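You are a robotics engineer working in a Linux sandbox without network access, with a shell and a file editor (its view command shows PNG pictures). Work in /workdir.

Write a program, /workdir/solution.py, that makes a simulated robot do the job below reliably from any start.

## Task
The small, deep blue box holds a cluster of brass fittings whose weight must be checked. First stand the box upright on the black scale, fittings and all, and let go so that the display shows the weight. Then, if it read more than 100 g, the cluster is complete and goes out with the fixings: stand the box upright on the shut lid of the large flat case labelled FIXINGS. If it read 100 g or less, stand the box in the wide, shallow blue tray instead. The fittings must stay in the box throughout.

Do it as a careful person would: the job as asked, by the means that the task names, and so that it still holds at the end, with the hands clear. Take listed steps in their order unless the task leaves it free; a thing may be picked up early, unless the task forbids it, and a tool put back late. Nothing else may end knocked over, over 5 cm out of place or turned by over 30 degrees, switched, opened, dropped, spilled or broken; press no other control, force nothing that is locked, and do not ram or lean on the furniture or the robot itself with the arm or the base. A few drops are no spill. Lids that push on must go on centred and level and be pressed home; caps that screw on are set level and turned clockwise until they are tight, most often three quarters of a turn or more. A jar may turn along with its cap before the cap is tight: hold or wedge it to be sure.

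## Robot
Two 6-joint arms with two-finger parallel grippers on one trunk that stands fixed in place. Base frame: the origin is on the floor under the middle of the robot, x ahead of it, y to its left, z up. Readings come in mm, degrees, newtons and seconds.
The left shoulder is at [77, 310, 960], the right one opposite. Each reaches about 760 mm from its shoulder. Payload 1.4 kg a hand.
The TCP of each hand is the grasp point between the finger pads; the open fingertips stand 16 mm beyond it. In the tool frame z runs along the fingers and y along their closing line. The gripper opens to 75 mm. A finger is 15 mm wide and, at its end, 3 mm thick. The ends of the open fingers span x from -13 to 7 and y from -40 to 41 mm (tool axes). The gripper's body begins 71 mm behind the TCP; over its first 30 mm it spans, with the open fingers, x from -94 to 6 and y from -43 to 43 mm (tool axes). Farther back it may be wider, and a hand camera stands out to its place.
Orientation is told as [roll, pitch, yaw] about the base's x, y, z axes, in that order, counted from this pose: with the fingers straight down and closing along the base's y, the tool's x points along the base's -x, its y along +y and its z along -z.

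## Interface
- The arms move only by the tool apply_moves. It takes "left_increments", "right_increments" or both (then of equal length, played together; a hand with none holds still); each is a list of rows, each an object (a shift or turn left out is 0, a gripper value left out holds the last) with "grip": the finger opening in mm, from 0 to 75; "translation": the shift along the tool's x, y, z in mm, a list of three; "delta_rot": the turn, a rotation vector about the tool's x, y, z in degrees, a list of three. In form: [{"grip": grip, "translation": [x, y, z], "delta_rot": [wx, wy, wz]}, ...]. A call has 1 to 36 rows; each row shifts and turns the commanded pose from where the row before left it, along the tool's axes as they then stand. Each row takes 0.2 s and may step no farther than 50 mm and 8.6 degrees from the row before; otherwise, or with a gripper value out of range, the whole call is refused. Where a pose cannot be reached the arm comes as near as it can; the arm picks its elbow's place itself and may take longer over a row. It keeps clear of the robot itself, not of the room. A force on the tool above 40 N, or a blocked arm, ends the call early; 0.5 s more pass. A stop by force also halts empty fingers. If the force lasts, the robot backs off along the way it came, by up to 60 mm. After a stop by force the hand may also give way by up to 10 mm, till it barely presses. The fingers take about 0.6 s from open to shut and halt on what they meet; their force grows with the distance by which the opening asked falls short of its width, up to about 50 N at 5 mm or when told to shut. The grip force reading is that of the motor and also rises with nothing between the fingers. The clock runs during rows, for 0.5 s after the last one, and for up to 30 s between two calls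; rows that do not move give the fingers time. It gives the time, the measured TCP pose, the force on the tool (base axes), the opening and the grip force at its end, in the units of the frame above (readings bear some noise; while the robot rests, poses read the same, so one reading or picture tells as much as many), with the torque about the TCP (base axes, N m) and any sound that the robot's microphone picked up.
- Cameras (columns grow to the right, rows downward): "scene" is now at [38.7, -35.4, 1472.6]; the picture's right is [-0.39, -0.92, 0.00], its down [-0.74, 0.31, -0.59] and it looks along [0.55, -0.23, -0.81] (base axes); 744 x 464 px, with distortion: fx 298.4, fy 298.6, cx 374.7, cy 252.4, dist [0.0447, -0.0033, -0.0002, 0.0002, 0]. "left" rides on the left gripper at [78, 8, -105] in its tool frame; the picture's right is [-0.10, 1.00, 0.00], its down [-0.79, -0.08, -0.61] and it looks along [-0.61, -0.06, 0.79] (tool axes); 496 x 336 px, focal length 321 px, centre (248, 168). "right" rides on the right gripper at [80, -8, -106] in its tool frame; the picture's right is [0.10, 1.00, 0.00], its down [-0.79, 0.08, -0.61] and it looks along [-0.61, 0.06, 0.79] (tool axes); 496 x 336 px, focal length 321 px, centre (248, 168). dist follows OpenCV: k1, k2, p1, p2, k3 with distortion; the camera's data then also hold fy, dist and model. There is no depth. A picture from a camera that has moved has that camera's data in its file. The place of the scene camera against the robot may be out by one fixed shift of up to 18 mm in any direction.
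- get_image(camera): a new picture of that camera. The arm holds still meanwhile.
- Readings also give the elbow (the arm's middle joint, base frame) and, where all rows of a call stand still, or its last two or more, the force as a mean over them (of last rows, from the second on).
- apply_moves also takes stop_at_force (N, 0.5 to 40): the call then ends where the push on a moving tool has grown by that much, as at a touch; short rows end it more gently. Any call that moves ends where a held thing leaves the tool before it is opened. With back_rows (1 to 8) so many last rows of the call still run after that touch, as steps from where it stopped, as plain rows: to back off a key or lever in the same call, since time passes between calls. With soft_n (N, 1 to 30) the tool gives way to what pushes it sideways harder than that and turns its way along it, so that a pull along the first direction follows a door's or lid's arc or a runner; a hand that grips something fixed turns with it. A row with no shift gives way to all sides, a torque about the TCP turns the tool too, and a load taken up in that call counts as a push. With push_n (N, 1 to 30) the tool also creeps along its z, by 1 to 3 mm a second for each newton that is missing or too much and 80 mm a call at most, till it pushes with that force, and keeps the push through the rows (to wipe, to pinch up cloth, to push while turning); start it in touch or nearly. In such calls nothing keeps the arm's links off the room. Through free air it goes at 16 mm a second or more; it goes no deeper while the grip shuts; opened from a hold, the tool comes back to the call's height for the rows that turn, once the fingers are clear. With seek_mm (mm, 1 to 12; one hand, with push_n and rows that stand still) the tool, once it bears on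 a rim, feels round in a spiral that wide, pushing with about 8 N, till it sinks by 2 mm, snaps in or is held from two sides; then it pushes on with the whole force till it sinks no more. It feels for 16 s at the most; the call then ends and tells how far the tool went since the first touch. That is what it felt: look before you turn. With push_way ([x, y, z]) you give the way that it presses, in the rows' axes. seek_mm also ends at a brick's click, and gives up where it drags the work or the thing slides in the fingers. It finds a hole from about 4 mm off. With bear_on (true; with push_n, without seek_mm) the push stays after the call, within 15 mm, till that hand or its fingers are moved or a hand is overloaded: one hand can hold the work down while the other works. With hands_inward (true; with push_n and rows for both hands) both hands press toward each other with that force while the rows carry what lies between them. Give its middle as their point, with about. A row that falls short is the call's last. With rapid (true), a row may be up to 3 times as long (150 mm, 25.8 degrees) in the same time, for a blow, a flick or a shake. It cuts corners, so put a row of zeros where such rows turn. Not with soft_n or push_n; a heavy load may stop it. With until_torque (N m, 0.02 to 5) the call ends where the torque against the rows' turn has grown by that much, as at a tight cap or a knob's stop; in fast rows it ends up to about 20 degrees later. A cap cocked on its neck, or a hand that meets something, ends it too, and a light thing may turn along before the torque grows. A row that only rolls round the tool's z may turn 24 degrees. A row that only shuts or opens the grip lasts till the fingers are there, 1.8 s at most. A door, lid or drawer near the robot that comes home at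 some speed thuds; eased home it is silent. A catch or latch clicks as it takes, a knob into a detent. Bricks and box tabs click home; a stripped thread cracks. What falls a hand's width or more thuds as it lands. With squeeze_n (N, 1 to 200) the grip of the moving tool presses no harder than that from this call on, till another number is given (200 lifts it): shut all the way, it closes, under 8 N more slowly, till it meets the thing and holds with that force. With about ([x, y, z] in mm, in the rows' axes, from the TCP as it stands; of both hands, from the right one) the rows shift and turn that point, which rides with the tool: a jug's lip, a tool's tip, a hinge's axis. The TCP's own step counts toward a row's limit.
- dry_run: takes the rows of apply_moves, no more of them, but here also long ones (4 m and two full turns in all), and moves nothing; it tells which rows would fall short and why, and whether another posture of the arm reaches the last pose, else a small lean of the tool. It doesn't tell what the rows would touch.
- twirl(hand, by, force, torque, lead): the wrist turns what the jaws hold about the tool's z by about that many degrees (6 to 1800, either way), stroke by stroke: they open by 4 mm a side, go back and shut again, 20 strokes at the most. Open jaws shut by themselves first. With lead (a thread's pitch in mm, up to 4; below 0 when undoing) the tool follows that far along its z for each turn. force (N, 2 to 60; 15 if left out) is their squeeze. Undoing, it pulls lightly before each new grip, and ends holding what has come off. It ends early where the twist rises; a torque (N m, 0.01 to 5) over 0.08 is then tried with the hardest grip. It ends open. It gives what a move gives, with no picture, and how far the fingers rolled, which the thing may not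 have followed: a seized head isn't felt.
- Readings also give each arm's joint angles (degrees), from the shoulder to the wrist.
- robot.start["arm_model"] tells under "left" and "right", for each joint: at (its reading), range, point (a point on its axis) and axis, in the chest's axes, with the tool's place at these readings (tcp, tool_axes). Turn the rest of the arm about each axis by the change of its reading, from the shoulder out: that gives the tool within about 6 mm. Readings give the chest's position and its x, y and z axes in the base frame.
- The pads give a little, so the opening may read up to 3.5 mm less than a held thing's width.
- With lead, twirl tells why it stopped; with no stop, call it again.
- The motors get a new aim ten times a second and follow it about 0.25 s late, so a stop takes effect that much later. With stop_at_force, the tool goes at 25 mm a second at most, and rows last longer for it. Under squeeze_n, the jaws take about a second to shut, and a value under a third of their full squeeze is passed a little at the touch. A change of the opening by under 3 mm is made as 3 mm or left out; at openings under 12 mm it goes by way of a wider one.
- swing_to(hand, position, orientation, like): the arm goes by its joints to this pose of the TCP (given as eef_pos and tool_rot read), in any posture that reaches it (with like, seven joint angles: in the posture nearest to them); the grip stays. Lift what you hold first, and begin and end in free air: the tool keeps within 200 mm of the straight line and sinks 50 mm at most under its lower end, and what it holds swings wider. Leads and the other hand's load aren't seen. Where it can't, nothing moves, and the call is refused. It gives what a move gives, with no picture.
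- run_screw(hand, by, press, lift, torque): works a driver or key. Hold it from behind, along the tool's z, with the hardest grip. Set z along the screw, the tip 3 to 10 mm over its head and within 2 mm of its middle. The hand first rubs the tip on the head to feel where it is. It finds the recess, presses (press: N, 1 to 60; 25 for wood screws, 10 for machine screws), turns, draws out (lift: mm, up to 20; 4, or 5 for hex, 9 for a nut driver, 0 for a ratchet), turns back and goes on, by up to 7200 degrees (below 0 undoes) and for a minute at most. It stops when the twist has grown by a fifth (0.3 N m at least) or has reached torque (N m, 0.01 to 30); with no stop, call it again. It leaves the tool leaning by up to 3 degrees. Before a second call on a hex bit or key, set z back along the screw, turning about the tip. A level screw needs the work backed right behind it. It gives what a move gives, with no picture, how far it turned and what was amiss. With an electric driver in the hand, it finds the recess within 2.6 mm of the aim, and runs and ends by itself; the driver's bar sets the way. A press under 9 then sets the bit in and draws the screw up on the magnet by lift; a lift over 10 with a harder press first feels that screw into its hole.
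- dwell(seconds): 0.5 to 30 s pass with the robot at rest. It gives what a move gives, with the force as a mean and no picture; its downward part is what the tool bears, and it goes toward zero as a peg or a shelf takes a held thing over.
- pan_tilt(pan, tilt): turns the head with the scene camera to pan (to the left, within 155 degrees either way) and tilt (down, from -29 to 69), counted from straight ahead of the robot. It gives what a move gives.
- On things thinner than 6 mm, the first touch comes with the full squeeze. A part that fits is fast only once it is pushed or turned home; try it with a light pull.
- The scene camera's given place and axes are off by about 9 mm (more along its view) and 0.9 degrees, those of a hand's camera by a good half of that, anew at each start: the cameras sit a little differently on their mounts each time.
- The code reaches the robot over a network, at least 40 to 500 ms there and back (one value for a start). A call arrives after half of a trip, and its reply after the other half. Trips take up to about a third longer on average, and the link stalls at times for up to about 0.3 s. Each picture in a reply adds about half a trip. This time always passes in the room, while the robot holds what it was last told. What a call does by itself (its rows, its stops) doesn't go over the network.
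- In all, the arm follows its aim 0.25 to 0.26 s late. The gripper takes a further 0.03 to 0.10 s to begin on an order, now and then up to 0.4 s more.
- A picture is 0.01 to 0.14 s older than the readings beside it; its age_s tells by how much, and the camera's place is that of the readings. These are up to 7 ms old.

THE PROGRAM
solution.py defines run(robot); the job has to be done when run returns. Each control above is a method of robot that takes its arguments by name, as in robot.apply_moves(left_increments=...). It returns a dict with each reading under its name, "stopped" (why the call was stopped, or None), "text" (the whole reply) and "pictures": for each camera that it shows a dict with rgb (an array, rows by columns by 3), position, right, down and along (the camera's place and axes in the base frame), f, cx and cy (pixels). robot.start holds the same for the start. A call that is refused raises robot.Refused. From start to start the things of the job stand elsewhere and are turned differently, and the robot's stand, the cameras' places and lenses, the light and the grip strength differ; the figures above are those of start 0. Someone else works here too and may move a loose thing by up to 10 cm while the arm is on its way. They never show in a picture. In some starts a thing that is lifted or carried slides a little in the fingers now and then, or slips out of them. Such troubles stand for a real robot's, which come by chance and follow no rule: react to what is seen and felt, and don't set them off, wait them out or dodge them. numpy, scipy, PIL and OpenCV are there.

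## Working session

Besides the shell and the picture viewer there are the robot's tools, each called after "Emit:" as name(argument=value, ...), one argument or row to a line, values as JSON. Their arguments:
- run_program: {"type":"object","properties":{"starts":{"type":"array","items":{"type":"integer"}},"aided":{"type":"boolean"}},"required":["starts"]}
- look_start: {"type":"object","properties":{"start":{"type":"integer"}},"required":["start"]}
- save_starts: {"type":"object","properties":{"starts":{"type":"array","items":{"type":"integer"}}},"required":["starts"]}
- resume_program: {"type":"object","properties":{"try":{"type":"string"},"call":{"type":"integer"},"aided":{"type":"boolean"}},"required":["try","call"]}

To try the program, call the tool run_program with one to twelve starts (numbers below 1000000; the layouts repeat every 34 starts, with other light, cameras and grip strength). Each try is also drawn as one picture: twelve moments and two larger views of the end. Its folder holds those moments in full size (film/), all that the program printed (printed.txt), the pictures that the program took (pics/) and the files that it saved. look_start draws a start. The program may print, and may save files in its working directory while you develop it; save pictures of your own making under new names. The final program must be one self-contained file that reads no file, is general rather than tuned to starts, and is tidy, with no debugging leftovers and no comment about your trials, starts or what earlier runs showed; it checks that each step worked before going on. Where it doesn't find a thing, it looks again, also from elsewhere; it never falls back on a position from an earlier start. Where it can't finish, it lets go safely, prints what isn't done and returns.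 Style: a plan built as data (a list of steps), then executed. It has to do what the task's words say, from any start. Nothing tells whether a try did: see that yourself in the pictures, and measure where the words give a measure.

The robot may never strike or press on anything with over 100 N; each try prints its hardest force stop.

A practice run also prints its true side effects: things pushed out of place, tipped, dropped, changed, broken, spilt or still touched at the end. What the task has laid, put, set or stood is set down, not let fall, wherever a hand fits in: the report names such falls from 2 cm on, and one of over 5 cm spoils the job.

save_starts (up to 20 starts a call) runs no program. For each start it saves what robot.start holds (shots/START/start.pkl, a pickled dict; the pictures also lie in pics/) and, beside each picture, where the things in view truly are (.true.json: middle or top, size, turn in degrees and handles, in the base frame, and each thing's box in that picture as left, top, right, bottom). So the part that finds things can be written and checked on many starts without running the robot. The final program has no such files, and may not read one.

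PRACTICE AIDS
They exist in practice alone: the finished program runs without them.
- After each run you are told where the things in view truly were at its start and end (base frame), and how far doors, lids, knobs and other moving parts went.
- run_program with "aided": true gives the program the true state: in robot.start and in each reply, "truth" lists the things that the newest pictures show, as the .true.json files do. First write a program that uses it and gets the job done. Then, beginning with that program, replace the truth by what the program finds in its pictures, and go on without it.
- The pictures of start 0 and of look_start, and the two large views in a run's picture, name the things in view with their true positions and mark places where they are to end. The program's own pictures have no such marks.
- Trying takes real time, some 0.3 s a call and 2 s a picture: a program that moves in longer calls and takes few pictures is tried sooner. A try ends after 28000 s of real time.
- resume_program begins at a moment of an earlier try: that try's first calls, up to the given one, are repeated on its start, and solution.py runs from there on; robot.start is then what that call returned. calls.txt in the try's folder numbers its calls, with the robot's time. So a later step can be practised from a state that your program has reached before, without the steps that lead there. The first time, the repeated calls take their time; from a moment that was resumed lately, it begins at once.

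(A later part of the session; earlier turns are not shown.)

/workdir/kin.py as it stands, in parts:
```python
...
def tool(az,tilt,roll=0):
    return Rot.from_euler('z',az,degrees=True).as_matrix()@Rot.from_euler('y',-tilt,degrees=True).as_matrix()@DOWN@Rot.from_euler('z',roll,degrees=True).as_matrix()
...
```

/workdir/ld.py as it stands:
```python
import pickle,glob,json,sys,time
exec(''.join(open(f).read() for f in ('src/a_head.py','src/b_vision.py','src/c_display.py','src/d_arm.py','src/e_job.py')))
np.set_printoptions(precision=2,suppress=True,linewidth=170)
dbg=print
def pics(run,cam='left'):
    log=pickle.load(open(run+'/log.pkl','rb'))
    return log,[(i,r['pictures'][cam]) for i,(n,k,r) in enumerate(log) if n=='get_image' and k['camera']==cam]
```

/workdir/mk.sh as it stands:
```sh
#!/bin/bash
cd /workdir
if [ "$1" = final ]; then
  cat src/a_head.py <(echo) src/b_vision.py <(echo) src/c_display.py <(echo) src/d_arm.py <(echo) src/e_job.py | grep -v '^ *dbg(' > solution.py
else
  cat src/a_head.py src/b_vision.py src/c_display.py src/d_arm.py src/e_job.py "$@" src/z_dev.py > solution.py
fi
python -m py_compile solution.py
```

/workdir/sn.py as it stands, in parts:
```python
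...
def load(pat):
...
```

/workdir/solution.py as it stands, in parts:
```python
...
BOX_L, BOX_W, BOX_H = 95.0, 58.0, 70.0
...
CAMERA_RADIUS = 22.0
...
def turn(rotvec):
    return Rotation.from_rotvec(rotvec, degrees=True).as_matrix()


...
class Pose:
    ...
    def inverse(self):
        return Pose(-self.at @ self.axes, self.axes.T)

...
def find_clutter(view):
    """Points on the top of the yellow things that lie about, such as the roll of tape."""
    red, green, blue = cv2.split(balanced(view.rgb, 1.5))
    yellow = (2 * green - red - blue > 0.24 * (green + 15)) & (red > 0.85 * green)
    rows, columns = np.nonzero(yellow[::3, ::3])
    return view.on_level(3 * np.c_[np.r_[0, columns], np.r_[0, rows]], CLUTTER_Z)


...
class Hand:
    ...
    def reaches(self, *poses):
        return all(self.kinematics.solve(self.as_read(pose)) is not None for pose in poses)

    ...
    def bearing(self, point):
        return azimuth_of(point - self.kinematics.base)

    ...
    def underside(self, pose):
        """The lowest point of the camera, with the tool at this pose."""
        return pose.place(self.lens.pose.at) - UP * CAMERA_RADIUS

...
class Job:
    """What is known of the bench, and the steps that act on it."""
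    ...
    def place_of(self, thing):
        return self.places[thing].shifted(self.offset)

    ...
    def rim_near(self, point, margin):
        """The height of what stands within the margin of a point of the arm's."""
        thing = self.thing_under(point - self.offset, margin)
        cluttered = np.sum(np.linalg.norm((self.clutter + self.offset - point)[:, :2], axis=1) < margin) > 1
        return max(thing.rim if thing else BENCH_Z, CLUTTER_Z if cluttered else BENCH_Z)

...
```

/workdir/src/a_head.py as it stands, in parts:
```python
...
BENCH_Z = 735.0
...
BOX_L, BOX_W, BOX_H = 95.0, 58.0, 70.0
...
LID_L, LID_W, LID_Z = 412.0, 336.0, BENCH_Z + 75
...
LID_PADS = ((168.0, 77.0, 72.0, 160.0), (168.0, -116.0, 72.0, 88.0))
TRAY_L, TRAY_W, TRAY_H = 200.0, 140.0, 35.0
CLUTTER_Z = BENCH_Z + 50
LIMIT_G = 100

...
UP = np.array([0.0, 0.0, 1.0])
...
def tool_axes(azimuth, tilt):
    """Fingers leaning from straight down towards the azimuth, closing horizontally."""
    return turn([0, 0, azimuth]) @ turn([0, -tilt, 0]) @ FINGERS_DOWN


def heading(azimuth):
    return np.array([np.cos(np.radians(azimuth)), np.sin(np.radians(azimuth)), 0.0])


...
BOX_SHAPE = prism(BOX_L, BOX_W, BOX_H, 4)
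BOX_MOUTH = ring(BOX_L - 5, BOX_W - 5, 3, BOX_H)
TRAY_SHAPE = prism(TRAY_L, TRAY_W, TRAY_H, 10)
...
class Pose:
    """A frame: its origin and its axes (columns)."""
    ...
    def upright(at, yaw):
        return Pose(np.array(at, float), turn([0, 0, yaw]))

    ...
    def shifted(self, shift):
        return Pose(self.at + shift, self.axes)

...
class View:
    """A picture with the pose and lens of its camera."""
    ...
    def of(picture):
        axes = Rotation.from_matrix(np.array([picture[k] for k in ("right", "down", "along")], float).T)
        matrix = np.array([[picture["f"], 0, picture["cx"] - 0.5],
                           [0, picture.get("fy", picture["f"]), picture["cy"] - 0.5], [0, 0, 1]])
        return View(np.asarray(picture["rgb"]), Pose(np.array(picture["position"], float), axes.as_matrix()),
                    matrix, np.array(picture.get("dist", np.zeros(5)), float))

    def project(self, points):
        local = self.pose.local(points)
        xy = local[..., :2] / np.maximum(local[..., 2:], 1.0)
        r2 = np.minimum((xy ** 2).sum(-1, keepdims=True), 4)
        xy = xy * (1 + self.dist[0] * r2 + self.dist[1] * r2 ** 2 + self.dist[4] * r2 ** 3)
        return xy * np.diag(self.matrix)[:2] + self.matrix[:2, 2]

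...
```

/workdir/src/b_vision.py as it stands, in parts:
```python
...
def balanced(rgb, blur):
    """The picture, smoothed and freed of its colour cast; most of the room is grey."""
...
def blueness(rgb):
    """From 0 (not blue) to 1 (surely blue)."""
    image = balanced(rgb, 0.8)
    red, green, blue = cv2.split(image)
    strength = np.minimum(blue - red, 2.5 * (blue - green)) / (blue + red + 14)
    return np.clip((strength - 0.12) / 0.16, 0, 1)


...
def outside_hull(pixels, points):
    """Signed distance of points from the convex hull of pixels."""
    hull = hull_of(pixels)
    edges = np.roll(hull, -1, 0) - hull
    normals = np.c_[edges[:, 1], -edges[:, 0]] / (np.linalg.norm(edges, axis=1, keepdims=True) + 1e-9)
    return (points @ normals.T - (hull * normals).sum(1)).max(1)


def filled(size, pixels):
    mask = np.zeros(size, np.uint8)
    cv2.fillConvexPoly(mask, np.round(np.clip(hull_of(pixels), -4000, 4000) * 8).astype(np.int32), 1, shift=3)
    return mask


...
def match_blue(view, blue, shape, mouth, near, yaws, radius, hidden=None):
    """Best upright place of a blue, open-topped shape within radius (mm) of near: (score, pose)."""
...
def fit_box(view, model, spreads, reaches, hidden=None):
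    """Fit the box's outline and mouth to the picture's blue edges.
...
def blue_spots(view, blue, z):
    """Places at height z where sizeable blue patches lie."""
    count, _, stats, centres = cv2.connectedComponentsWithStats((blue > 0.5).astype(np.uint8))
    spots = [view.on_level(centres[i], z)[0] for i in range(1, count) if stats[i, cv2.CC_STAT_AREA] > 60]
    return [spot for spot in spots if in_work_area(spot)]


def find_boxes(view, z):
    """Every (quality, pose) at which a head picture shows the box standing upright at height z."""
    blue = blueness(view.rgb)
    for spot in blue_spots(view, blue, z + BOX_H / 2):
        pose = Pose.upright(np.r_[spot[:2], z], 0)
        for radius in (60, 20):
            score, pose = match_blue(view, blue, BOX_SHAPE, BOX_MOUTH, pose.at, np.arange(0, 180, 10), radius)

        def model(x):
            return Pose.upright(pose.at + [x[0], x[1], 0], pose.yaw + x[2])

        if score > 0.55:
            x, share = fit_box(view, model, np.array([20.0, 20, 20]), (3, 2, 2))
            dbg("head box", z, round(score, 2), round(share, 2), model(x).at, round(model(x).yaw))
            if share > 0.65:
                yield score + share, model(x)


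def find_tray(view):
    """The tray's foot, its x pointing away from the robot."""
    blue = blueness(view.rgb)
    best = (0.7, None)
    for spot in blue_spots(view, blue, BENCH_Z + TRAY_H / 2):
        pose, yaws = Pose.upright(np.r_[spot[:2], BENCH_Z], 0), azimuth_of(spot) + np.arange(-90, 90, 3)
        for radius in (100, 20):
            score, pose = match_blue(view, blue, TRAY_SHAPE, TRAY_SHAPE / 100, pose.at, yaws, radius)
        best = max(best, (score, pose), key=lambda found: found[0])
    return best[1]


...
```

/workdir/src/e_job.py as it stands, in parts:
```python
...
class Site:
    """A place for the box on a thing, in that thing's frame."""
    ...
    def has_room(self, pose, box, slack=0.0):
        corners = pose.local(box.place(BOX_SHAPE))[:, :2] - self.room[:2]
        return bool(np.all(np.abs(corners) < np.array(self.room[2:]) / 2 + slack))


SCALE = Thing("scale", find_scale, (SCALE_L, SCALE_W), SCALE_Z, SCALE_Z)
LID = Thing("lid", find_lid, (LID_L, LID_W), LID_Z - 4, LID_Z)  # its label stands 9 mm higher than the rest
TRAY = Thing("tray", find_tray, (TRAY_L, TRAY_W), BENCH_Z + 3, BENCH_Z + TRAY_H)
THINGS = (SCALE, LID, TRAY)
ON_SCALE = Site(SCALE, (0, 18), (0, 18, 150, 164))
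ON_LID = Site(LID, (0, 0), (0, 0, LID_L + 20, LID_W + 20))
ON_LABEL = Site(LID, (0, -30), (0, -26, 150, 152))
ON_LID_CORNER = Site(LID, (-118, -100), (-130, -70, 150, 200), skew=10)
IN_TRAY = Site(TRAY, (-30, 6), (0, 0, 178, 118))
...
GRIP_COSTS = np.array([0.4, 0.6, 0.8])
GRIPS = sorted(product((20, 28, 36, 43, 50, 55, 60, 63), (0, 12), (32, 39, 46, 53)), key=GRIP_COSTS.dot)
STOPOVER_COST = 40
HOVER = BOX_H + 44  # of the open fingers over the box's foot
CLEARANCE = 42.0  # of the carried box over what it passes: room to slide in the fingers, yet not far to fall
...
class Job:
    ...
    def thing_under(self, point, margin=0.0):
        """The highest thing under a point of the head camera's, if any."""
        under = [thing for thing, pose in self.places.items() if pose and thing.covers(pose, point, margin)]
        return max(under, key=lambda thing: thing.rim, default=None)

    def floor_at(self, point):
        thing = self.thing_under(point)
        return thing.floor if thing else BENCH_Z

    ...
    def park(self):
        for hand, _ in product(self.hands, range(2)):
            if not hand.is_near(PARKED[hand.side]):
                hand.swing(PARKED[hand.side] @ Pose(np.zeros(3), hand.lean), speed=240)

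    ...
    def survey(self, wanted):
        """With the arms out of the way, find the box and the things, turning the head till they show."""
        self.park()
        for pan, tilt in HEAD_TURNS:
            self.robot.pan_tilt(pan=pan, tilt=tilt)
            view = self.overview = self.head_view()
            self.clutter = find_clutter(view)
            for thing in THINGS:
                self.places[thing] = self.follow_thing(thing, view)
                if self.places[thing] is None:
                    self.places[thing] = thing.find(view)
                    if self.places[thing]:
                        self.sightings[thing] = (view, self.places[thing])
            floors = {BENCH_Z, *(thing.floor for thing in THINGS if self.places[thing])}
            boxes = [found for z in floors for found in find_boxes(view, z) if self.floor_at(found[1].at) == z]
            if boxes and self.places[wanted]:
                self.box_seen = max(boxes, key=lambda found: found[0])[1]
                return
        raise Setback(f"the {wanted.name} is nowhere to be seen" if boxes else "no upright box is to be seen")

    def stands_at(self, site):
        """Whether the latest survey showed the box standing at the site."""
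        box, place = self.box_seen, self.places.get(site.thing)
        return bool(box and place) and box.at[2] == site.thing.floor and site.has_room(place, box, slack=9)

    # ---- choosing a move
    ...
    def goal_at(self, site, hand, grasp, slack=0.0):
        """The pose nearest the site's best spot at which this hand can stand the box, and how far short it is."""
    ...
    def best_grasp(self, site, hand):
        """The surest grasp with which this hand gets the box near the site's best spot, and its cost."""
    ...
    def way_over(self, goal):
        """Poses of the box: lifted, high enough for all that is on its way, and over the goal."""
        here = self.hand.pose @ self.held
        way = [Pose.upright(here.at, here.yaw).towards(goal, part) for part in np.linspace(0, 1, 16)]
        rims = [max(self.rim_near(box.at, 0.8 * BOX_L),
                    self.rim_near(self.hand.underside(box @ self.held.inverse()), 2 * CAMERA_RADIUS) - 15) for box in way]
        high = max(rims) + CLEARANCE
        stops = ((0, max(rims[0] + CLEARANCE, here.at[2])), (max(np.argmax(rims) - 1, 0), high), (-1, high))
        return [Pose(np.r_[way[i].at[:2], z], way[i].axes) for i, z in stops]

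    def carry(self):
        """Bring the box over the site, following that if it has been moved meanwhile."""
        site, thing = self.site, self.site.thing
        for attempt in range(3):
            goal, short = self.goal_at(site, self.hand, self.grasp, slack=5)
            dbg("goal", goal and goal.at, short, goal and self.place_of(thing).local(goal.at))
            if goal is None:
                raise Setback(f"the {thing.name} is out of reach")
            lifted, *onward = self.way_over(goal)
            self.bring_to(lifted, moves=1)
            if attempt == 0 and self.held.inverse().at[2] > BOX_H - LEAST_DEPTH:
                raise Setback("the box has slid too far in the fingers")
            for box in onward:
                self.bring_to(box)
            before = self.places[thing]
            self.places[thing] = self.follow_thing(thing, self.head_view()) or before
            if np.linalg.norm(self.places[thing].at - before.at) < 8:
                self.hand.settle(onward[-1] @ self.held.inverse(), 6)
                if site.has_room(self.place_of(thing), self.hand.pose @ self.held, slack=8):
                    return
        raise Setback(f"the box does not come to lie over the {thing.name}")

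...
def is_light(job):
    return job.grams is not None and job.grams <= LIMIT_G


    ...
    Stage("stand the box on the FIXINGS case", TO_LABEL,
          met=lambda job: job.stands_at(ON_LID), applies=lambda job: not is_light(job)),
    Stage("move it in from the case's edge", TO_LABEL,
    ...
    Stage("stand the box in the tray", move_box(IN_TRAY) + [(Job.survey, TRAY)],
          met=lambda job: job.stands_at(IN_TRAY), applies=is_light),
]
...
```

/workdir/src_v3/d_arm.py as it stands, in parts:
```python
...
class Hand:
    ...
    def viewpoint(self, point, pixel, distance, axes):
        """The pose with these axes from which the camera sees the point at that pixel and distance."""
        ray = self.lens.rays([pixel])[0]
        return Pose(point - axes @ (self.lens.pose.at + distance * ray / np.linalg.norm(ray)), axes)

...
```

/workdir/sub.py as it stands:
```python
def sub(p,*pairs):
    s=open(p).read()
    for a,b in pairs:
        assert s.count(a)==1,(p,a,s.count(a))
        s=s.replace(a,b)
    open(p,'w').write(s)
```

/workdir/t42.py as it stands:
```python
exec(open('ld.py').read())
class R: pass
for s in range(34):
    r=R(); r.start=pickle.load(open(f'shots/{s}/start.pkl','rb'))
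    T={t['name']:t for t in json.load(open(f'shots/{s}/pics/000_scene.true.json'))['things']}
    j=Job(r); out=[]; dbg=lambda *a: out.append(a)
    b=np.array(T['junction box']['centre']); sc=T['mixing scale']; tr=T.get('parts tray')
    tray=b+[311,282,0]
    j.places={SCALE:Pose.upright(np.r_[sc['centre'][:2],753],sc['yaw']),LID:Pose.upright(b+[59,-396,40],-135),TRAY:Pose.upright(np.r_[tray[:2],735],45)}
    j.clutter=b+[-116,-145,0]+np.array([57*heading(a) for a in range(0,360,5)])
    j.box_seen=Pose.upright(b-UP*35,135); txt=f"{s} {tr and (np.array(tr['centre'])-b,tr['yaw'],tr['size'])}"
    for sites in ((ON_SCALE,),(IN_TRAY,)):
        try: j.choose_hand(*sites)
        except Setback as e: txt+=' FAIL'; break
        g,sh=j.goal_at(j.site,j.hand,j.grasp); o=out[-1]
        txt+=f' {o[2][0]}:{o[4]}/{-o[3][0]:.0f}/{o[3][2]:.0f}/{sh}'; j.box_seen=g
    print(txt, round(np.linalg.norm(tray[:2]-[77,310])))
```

```bash
cd /workdir && python3 - <<'E'
from sub import sub
s=open('src/b_vision.py').read()
a=s.index('def find_boxes(view, z):'); b=s.index('def find_tray(view):')
s=s[:a]+'''def box_near(view, blue, point, least_score):
    """The (quality, pose) of the box, if a head picture shows it standing upright near this point."""
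    pose = Pose.upright(point, 0)
    for radius in (60, 20):
        score, pose = match_blue(view, blue, BOX_SHAPE, BOX_MOUTH, pose.at, np.arange(0, 180, 10), radius)

    def model(x):
        return Pose.upright(pose.at + [x[0], x[1], 0], pose.yaw + x[2])

    if score > least_score:
        x, share = fit_box(view, model, np.array([20.0, 20, 20]), (3, 2, 2))
        dbg("head box", point[2], round(score, 2), round(share, 2), model(x).at, round(model(x).yaw))
        if share > 0.65:
            yield score + share, model(x)


def find_boxes(view, z):
    """Every (quality, pose) at which the box seems to stand at height z."""
    blue = blueness(view.rgb)
    for spot in blue_spots(view, blue, z + BOX_H / 2):
        yield from box_near(view, blue, np.r_[spot[:2], z], 0.55)


def find_box_in_tray(view, tray):
    """Blue on blue, the box shows by its walls, which are brighter than the tray's floor."""
    shine = balanced(view.rgb, 0.6)[..., 2]
    low, high = np.percentile(shine[filled(shine.shape, view.project(tray.place(TRAY_SHAPE))) > 0], (50, 80))
    walls = blueness(view.rgb) * np.clip((shine - low) / (high - low + 1), 0, 1)
    return box_near(view, walls, np.r_[tray.at[:2], TRAY_FLOOR_Z], 0.45)


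'''+s[b:]
open('src/b_vision.py','w').write(s)
sub('src/a_head.py',("TRAY_L, TRAY_W, TRAY_H = 200.0, 140.0, 35.0\n","TRAY_L, TRAY_W, TRAY_H, TRAY_FLOOR_Z = 200.0, 140.0, 35.0, BENCH_Z + 4\n"))
sub('src/e_job.py',
("(TRAY_L, TRAY_W), BENCH_Z + 3,","(TRAY_L, TRAY_W), TRAY_FLOOR_Z,"),
("ON_LID = Site(LID, (0, 0), (0, 0, LID_L + 20, LID_W + 20))\n",""),
("""for thing in THINGS if self.places[thing])}
            boxes = [found for z in floors for found in find_boxes(view, z) if self.floor_at(found[1].at) == z]
""","""for thing in (SCALE, LID) if self.places[thing])}
            boxes = [found for z in floors for found in find_boxes(view, z) if self.floor_at(found[1].at) == z]
            if not boxes and self.places[TRAY]:
                boxes = list(find_box_in_tray(view, self.places[TRAY]))
"""),
('''    def stands_at(self, site):
        """Whether the latest survey showed the box standing at the site."""
        box, place = self.box_seen, self.places.get(site.thing)
        return bool(box and place) and box.at[2] == site.thing.floor and site.has_room(place, box, slack=9)
''','''    def stands_on(self, thing):
        """Whether the latest survey showed the box standing on or in this thing."""
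        box = self.box_seen
        return bool(box) and self.thing_under(box.at) is thing and box.at[2] == thing.floor

    def stands_at(self, site):
        return self.stands_on(site.thing) and site.has_room(self.places[site.thing], self.box_seen, slack=9)
'''),
("job.stands_at(ON_LID)","job.stands_on(LID)"),
("job.stands_at(IN_TRAY)","job.stands_on(TRAY)"),
)
E
./mk.sh; sed -i 's/^LIMIT_G = 100/LIMIT_G = 200/' solution.py
```

```text
(no output)
```

Emit:
run_program(
  starts=[10,18,24],
  aided=true,
)

```text
start 10: the program ran to its end; ended at 134 s after 82 calls; force stops 0; side effects: none; picture: runs/023_start10/film.png
truly, at the start (base frame, mm): junction box middle [480.0, 170.0, 770.0], turned 135.0 degrees; mixing scale middle [619.0, 272.0, 744.0], turned 139.0 degrees; organizer lid middle [539.0, -226.0, 799.0], turned to -0.0 degrees (shut 0.0, open 110.0); abrasive disc middle [272.0, -67.0, 766.0], turned 135.0 degrees; organizer latch middle [368.0, -156.0, 794.0], turned to -0.0 degrees (shut 0.0, open 70.0); abrasive disc carton middle [255.0, -92.0, 750.0], turned -135.0 degrees; masking tape roll middle [364.0, 25.0, 759.0], turned 135.0 degrees; wire nut middle [407.0, -251.0, 751.0], turned -177.0 degrees; corner bracket middle [506.0, -152.0, 759.0], turned 164.0 degrees; driver bit middle [562.0, -95.0, 742.0], turned 135.0 degrees; screw organizer middle [539.0, -228.0, 766.0], turned -135.0 degrees; brass tee middle [492.0, 157.0, 746.0], turned 135.0 degrees; brass elbow middle [460.0, 187.0, 746.0], turned 135.0 degrees; driver bit middle [604.0, -53.0, 742.0], turned 135.0 degrees
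truly, at the end (base frame, mm): junction box middle [599.0, 253.0, 788.0], turned 175.0 degrees; mixing scale middle [619.0, 272.0, 744.0], turned 139.0 degrees; organizer lid middle [539.0, -226.0, 799.0], turned to -0.0 degrees (shut 0.0, open 110.0); wire nut middle [407.0, -251.0, 751.0], turned -177.0 degrees; wire nut middle [520.0, -364.0, 751.0], turned 140.0 degrees
truly, parts that move: organizer lid turns from 0 (shut) to 110 (open) degrees: -0 at the start, -0 to -0 on the way, -0 at the end; organizer latch turns from 0 (shut) to 70 (open) degrees: -0 at the start, -0 to -0 on the way, -0 at the end; mixing scale tare button slides from 0 (shut) to 2 (open) mm: -0 at the start, -0 to -0 on the way, -0 at the end
The scale reads 130 g.
Setback: the way from the box to the tray is out of reach.
Setback: the way from the box to the tray is out of reach.
Setback: the way from the box to the tray is out of reach.
Setback: the way from the box to the tray is out of reach.
Setback: the way from the box to the tray is out of reach.
Setback: the way from the box to the tray is out of reach.
Setback: the way from the box to the tray is out of reach.
Setback: the way from the box to the tray is out of reach.
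Setback: the way from the box to the tray is out of reach.
Setback: the way from the box to the tray is out of reach.
Setback: the way from the box to the tray is out of reach.
Setback: the way from the box to the tray is out of reach.
Setback: the way from the box to the tray is out of reach.
Setback: the way from the box to the tray is out of reach.
Setback: the way from the box to the tray is out of reach.
Stopped: it went amiss at every attempt. Not done: stand the box in the tray

start 18: the program ran to its end; ended at 134 s after 92 calls; force stops 0; side effects: none; picture: runs/023_start18/film.png
truly, at the start (base frame, mm): junction box middle [480.0, 99.0, 770.0], turned 135.0 degrees; mixing scale middle [617.0, 199.0, 744.0], turned 61.0 degrees; organizer lid middle [539.0, -297.0, 799.0], turned to -0.0 degrees (shut 0.0, open 110.0); organizer latch middle [368.0, -227.0, 794.0], turned to -0.0 degrees (shut 0.0, open 70.0); abrasive disc middle [272.0, -138.0, 766.0], turned 135.0 degrees; abrasive disc carton middle [255.0, -163.0, 750.0], turned -135.0 degrees; masking tape roll middle [364.0, -46.0, 759.0], turned 135.0 degrees; brass elbow middle [460.0, 117.0, 746.0], turned 135.0 degrees; corner bracket middle [463.0, -265.0, 759.0], turned 149.0 degrees; wire nut middle [407.0, -322.0, 751.0], turned -177.0 degrees; corner bracket middle [506.0, -223.0, 759.0], turned 164.0 degrees; brass tee middle [492.0, 86.0, 746.0], turned 135.0 degrees; driver bit middle [562.0, -166.0, 742.0], turned 135.0 degrees; screw organizer middle [539.0, -298.0, 766.0], turned -135.0 degrees; driver bit middle [604.0, -123.0, 742.0], turned 135.0 degrees; wire nut middle [520.0, -435.0, 751.0], turned 140.0 degrees
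truly, at the end (base frame, mm): junction box middle [767.0, 359.0, 774.0], turned -176.0 degrees; mixing scale middle [617.0, 199.0, 744.0], turned 61.0 degrees; organizer lid middle [539.0, -297.0, 799.0], turned to -0.0 degrees (shut 0.0, open 110.0); wire nut middle [407.0, -322.0, 751.0], turned -177.0 degrees; wire nut middle [520.0, -435.0, 751.0], turned 140.0 degrees; organizer latch middle [368.0, -227.0, 794.0], turned to -0.0 degrees (shut 0.0, open 70.0)
truly, parts that move: organizer lid turns from 0 (shut) to 110 (open) degrees: -0 at the start, -0 to -0 on the way, -0 at the end; organizer latch turns from 0 (shut) to 70 (open) degrees: -0 at the start, -0 to -0 on the way, -0 at the end; mixing scale tare button slides from 0 (shut) to 2 (open) mm: -0 at the start, -0 to -0 on the way, -0 at the end
The scale reads 130 g.
Done.

start 24: the program ran to its end; ended at 221 s after 176 calls; force stops 0; side effects: none; picture: runs/023_start24/film.png
truly, at the start (base frame, mm): junction box middle [480.0, 170.0, 770.0], turned 135.0 degrees; mixing scale middle [682.0, 216.0, 744.0], turned 27.0 degrees; organizer lid middle [539.0, -226.0, 799.0], turned to -0.0 degrees (shut 0.0, open 110.0); organizer latch middle [368.0, -156.0, 794.0], turned to -0.0 degrees (shut 0.0, open 70.0); abrasive disc middle [272.0, -67.0, 766.0], turned 135.0 degrees; abrasive disc carton middle [255.0, -92.0, 750.0], turned -135.0 degrees; masking tape roll middle [364.0, 25.0, 759.0], turned 135.0 degrees; wire nut middle [407.0, -251.0, 751.0], turned -177.0 degrees; corner bracket middle [463.0, -194.0, 759.0], turned 149.0 degrees; corner bracket middle [506.0, -152.0, 759.0], turned 164.0 degrees; driver bit middle [562.0, -95.0, 742.0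], turned 135.0 degrees; screw organizer middle [539.0, -228.0, 766.0], turned -135.0 degrees; driver bit middle [604.0, -53.0, 742.0], turned 135.0 degrees; brass tee middle [492.0, 157.0, 746.0], turned 135.0 degrees; wire nut middle [520.0, -364.0, 751.0], turned 140.0 degrees; brass elbow middle [460.0, 187.0, 746.0], turned 135.0 degrees
truly, at the end (base frame, mm): junction box middle [682.0, 231.0, 788.0], turned 173.0 degrees; mixing scale middle [682.0, 216.0, 744.0], turned 27.0 degrees; organizer lid middle [539.0, -226.0, 799.0], turned to -0.0 degrees (shut 0.0, open 110.0); wire nut middle [407.0, -251.0, 751.0], turned -177.0 degrees; wire nut middle [520.0, -364.0, 751.0], turned 140.0 degrees
truly, parts that move: organizer lid turns from 0 (shut) to 110 (open) degrees: -0 at the start, -0 to -0 on the way, -0 at the end; organizer latch turns from 0 (shut) to 70 (open) degrees: -0 at the start, -0 to -0 on the way, -0 at the end; mixing scale tare button slides from 0 (shut) to 2 (open) mm: -0 at the start, -0 to -0 on the way, -0 at the end
Setback: the box has slid too far in the fingers.
Setback: the box has slid too far in the fingers.
Setback: the box has slid too far in the fingers.
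The scale reads 130 g.
Setback: the way from the box to the tray is out of reach.
Setback: the way from the box to the tray is out of reach.
Setback: the way from the box to the tray is out of reach.
Setback: the way from the box to the tray is out of reach.
Setback: the way from the box to the tray is out of reach.
Setback: the way from the box to the tray is out of reach.
Setback: the way from the box to the tray is out of reach.
Setback: the way from the box to the tray is out of reach.
Setback: the way from the box to the tray is out of reach.
Setback: the way from the box to the tray is out of reach.
Setback: the way from the box to the tray is out of reach.
Setback: the way from the box to the tray is out of reach.
Setback: the way from the box to the tray is out of reach.
Setback: the way from the box to the tray is out of reach.
Setback: the way from the box to the tray is out of reach.
Stopped: it went amiss at every attempt. Not done: stand the box in the tray
```

```bash
cd /workdir && ./mk.sh; grep -n "^LIMIT_G" solution.py
```

```text
30:LIMIT_G = 100
```

```bash
cd /workdir && grep -n "^LIMIT_G" solution.py src/a_head.py && ls runs | tail -4 && cat > t48.py <<'E'
exec(open('ld.py').read())
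import re
dbg=lambda *a:None
class R: pass
for s in (10,24,18):
    log=pickle.load(open(f'runs/023_start{s}/log.pkl','rb')); d=open(f'runs/023_start{s}/dbg.txt').read()
    r=R(); r.start=log[0][2]; j=Job(r); h=j.hands[-1]
    P=[(View.of(r['pictures']['scene']),r) for nm,k,r in log if nm=='get_image' and k['camera']=='scene']; v,rr=P[0]
    j.offset=np.array([float(x) for x in re.findall(r'offset \[(.*?)\]',d)[-1].split()])
    j.places={t:t.find(v) for t in THINGS}; j.clutter=find_clutter(v)
    true=[x['centre'] for x in rr['truth'] if 'tray' in x['name']]
    print(s,'tray seen',j.place_of(TRAY).at,round(j.place_of(TRAY).yaw),'true',true)
    place=j.place_of(TRAY); spot=np.r_[place.place([*IN_TRAY.spot,0])[:2],TRAY.floor]; yaw=h.bearing(spot)
    for tilt,back,height in ((55,12,53),(55,24,53),(60,12,53),(60,24,53)):
        g=Pose(np.array([-back,0.,height]),tool_axes(0,tilt)); row=''
        for short in range(0,20,4):
            goal=Pose.upright(spot-short*heading(yaw),yaw); tool=goal@g; cam=h.underside(tool)
            row+=' '+('R' if IN_TRAY.has_room(place,goal) else '-')+('C' if cam[2]>max(j.rim_near(cam,22)+6,747) else '-')+('L' if h.reaches(tool) else '-')+('H' if h.reaches(tool.shifted(UP*73)) else '-')
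        print('  ',tilt,back,height,row,round(cam[2]))
E
python3 t48.py
```

```text
solution.py:30:LIMIT_G = 100
src/a_head.py:30:LIMIT_G = 100
022_start2
023_start10
023_start18
023_start24
10 tray seen [782.09 444.74 735.  ] 47 true []
   55 12 53  RCL- RCLH -CLH -CLH -CLH 765
   55 24 53  RCLH RCLH -CLH -CLH -CLH 765
   60 12 53  R-LH R-LH --LH --LH --LH 754
   60 24 53  R-LH R-LH --LH --LH -CLH 754
24 tray seen [800.42 457.62 735.  ] 47 true []
   55 12 53  RC-- RC-- -C-- -C-- -C-- 765
   55 24 53  RC-- RC-- -CL- -CLH -CLH 765
   60 12 53  RC-- RCL- -CLH -CLH -CLH 754
   60 24 53  RCLH RCLH -CLH -CLH -CLH 754
18 tray seen [791.78 380.57 735.  ] 44 true []
   55 12 53  RCL- -CLH -CLH -CLH -CLH 765
   55 24 53  RCLH -CLH -CLH -CLH -CLH 765
   60 12 53  RCLH -CLH -CLH -CLH -CLH 754
   60 24 53  RCLH -CLH -CLH -CLH -CLH 754
```

```bash
cd /workdir && python3 - <<'E'
from sub import sub
sub('src/e_job.py',
("""GRIPS = sorted(product((20, 28, 36, 43, 50, 55, 60, 63), (0, 12), (32, 39, 46, 53)), key=GRIP_COSTS.dot)
""","""GRIPS = sorted(product((20, 28, 36, 43, 50, 55, 60, 63), (0, 12), (32, 39, 46, 53)), key=GRIP_COSTS.dot)
GRIPS += [(55, 24, 53), (60, 24, 53)]
"""),
("speed=240)","speed=220)"),
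("""            goal, short = self.goal_at(site, self.hand, self.grasp, slack=5)
            dbg("goal", goal and goal.at, short,""","""            goal, _ = self.goal_at(site, self.hand, self.grasp, slack=5)
            dbg("goal", goal and goal.at, _,"""),
)
E
cat mk.sh; ./mk.sh final; awk 'length>120{print FNR": "length": "$0}' solution.py; python3 - <<'E'
import ast,re
src=open('/workdir/solution.py').read(); t=ast.parse(src)
loads={n.id for n in ast.walk(t) if isinstance(n,ast.Name) and isinstance(n.ctx,ast.Load)}|{n.attr for n in ast.walk(t) if isinstance(n,ast.Attribute) and isinstance(n.ctx,ast.Load)}
for n in ast.walk(t):
    if isinstance(n,(ast.FunctionDef,ast.ClassDef)) and n.name not in loads and not n.name.startswith('__'): print('unused def',n.name)
    if isinstance(n,ast.alias) and (n.asname or n.name) not in loads: print('unused import',n.name)
    if isinstance(n,ast.Attribute) and isinstance(n.ctx,ast.Store) and n.attr not in loads: print('unused attr',n.attr)
    if isinstance(n,ast.FunctionDef):
        L={m.id for m in ast.walk(n) if isinstance(m,ast.Name) and isinstance(m.ctx,ast.Load)}
        for m in ast.walk(n):
            if isinstance(m,ast.Name) and isinstance(m.ctx,ast.Store) and m.id not in L and m.id!='_': print('unused var',n.name,m.id)
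        for a in n.args.args:
            if a.arg not in L: print('unused arg',n.name,a.arg)
for n in t.body:
    if isinstance(n,ast.Assign):
        for m in ast.walk(n):
            if isinstance(m,ast.Name) and isinstance(m.ctx,ast.Store) and m.id not in loads: print('unused const',m.id)
print('triple blanks',len(re.findall(r'\n\n\n\n',src)), 'dbg' in src, 'truth' in src, 'open(' in src)
E
```

```text
#!/bin/bash
cd /workdir
if [ "$1" = final ]; then
  cat src/a_head.py <(echo) src/b_vision.py <(echo) src/c_display.py <(echo) src/d_arm.py <(echo) src/e_job.py | grep -v '^ *dbg(' > solution.py
else
  cat src/a_head.py src/b_vision.py src/c_display.py src/d_arm.py src/e_job.py "$@" src/z_dev.py > solution.py
fi
python -m py_compile solution.py
307: 125:         share = np.sum(np.abs(outside_hull(view.project(model(x).place(BOX_SHAPE)), outline)) < max(2, 0.75 * reach)) / tried
579: 122:         self.tool = chest @ Pose(np.array(model["tcp"]), Rotation.from_matrix(np.array(model["tool_axes"]).T).as_matrix())
925: 123:         moves = [(*self.best_grasp(site, hand), site, hand) for site in sites if self.places[site.thing] for hand in hands]
982: 121:         """How far the box has sunk in the fingers from this pose in tool axes, and how well the picture bears it out."""
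1030: 122:                     self.rim_near(self.hand.underside(box @ self.held.inverse()), 2 * CAMERA_RADIUS) - 15) for box in way]
1103: 122:             pose = hand.viewpoint(frame.at, pixel, distance, tool_axes(hand.bearing(frame.at), tilt) @ turn([0, 0, roll]))
1165: 122:           met=lambda job: job.stands_at(ON_LABEL), applies=lambda job: not is_light(job) and not job.stands_at(ON_LABEL)),
unused def run
triple blanks 2 False False False
```

```bash
cd /workdir && python3 - <<'E'
from sub import sub
sub('src/b_vision.py',
("""        share = np.sum(np.abs(outside_hull(view.project(model(x).place(BOX_SHAPE)), outline)) < max(2, 0.75 * reach)) / tried
""","""        off = np.abs(outside_hull(view.project(model(x).place(BOX_SHAPE)), outline))
        share = np.sum(off < max(2, 0.75 * reach)) / tried
"""))
sub('src/d_arm.py',
("""        self.tool = chest @ Pose(np.array(model["tcp"]), Rotation.from_matrix(np.array(model["tool_axes"]).T).as_matrix())
""","""        axes = Rotation.from_matrix(np.array(model["tool_axes"]).T).as_matrix()
        self.tool = chest @ Pose(np.array(model["tcp"]), axes)
"""))
sub('src/e_job.py',
("""        moves = [(*self.best_grasp(site, hand), site, hand) for site in sites if self.places[site.thing] for hand in hands]
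""","""        moves = [(*self.best_grasp(site, hand), site, hand)
                 for site, hand in product(sites, hands) if self.places[site.thing]]
"""),
('''"""How far the box has sunk in the fingers from this pose in tool axes, and how well the picture bears it out."""''',
 '''"""The box in tool axes, sunk from this pose as far as a new picture shows, and how well it matches."""'''),
("""        rims = [max(self.rim_near(box.at, 0.8 * BOX_L),
                    self.rim_near(self.hand.underside(box @ self.held.inverse()), 2 * CAMERA_RADIUS) - 15) for box in way]
""","""        cameras = [self.hand.underside(box @ self.held.inverse()) for box in way]
        rims = [max(self.rim_near(box.at, 0.8 * BOX_L), self.rim_near(camera, 2 * CAMERA_RADIUS) - 15)
                for box, camera in zip(way, cameras)]
"""),
("""            pose = hand.viewpoint(frame.at, pixel, distance, tool_axes(hand.bearing(frame.at), tilt) @ turn([0, 0, roll]))
""","""            axes = tool_axes(hand.bearing(frame.at), tilt) @ turn([0, 0, roll])
            pose = hand.viewpoint(frame.at, pixel, distance, axes)
"""),
("""          met=lambda job: job.stands_at(ON_LABEL), applies=lambda job: not is_light(job) and not job.stands_at(ON_LABEL)),
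""","""          met=lambda job: job.stands_at(ON_LABEL), applies=lambda job: not (is_light(job) or job.stands_at(ON_LABEL))),
"""))
E
python3 - <<'E'
s=open('/workdir/mk.sh').read()
s=s.replace("| grep -v '^ *dbg(' > solution.py","| grep -v '^ *dbg(' | python3 -c \"import re,sys; sys.stdout.write(re.sub(r'\\n{4,}','\\n\\n\\n',sys.stdin.read()))\" > solution.py")
open('/workdir/mk.sh','w').write(s)
E
./mk.sh final; awk 'length>120{print FNR": "length}' solution.py; grep -c "" solution.py; grep -n -B3 -A1 "^# -----" solution.py | head -60; python3 t13.py 0 34 | tr '|' '\n' | md5sum;  python3 t13.py 0 34 | tr '|' '\n' | grep -E "/24/|FAIL"; python3 t42.py | grep -c FAIL; ./mk.sh
```

```text
1199
47-    """Something went amiss that a fresh look and another attempt may put right."""
48-
49-
50:# ---------------------------------------------------------------- geometry
51-
--
169-        return cv2.remap(image, pixels[..., 0], pixels[..., 1], interpolation)
170-
171-
172:# ---------------------------------------------------------------- finding things
173-
--
495-    return shift, min(scores)
496-
497-
498:# ---------------------------------------------------------------- reading the display
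499-
--
562-    return grams if whole > 0.8 and lead > 0.02 else None
563-
564-
565:# ---------------------------------------------------------------- the arm
566-
--
741-        return cv2.dilate(mask, np.ones((7, 7), np.uint8))
742-
743-
744:# ---------------------------------------------------------------- the job
745-
--
1134-        raise Setback("the display shows no steady weight")
1135-
1136-
1137:# ---------------------------------------------------------------- the plan
1138-
047cd0de938f15b667095c9e1796be60  -
 3 Sl:36/-0/32/0 Ll:60/24/53/4 
 4 Sl:50/-0/32/0 Ll:60/24/53/4 
 6 Sl:36/-0/32/0 Ll:60/24/53/4 
 7 Sl:36/-0/32/0 Ll:60/24/53/4 
 13 Sl:36/-0/32/0 Ll:60/24/53/4 
 14 Sl:43/-0/32/0 Ll:60/24/53/4 
 32 Sl:43/-0/32/0 Ll:60/24/53/4 
20
```

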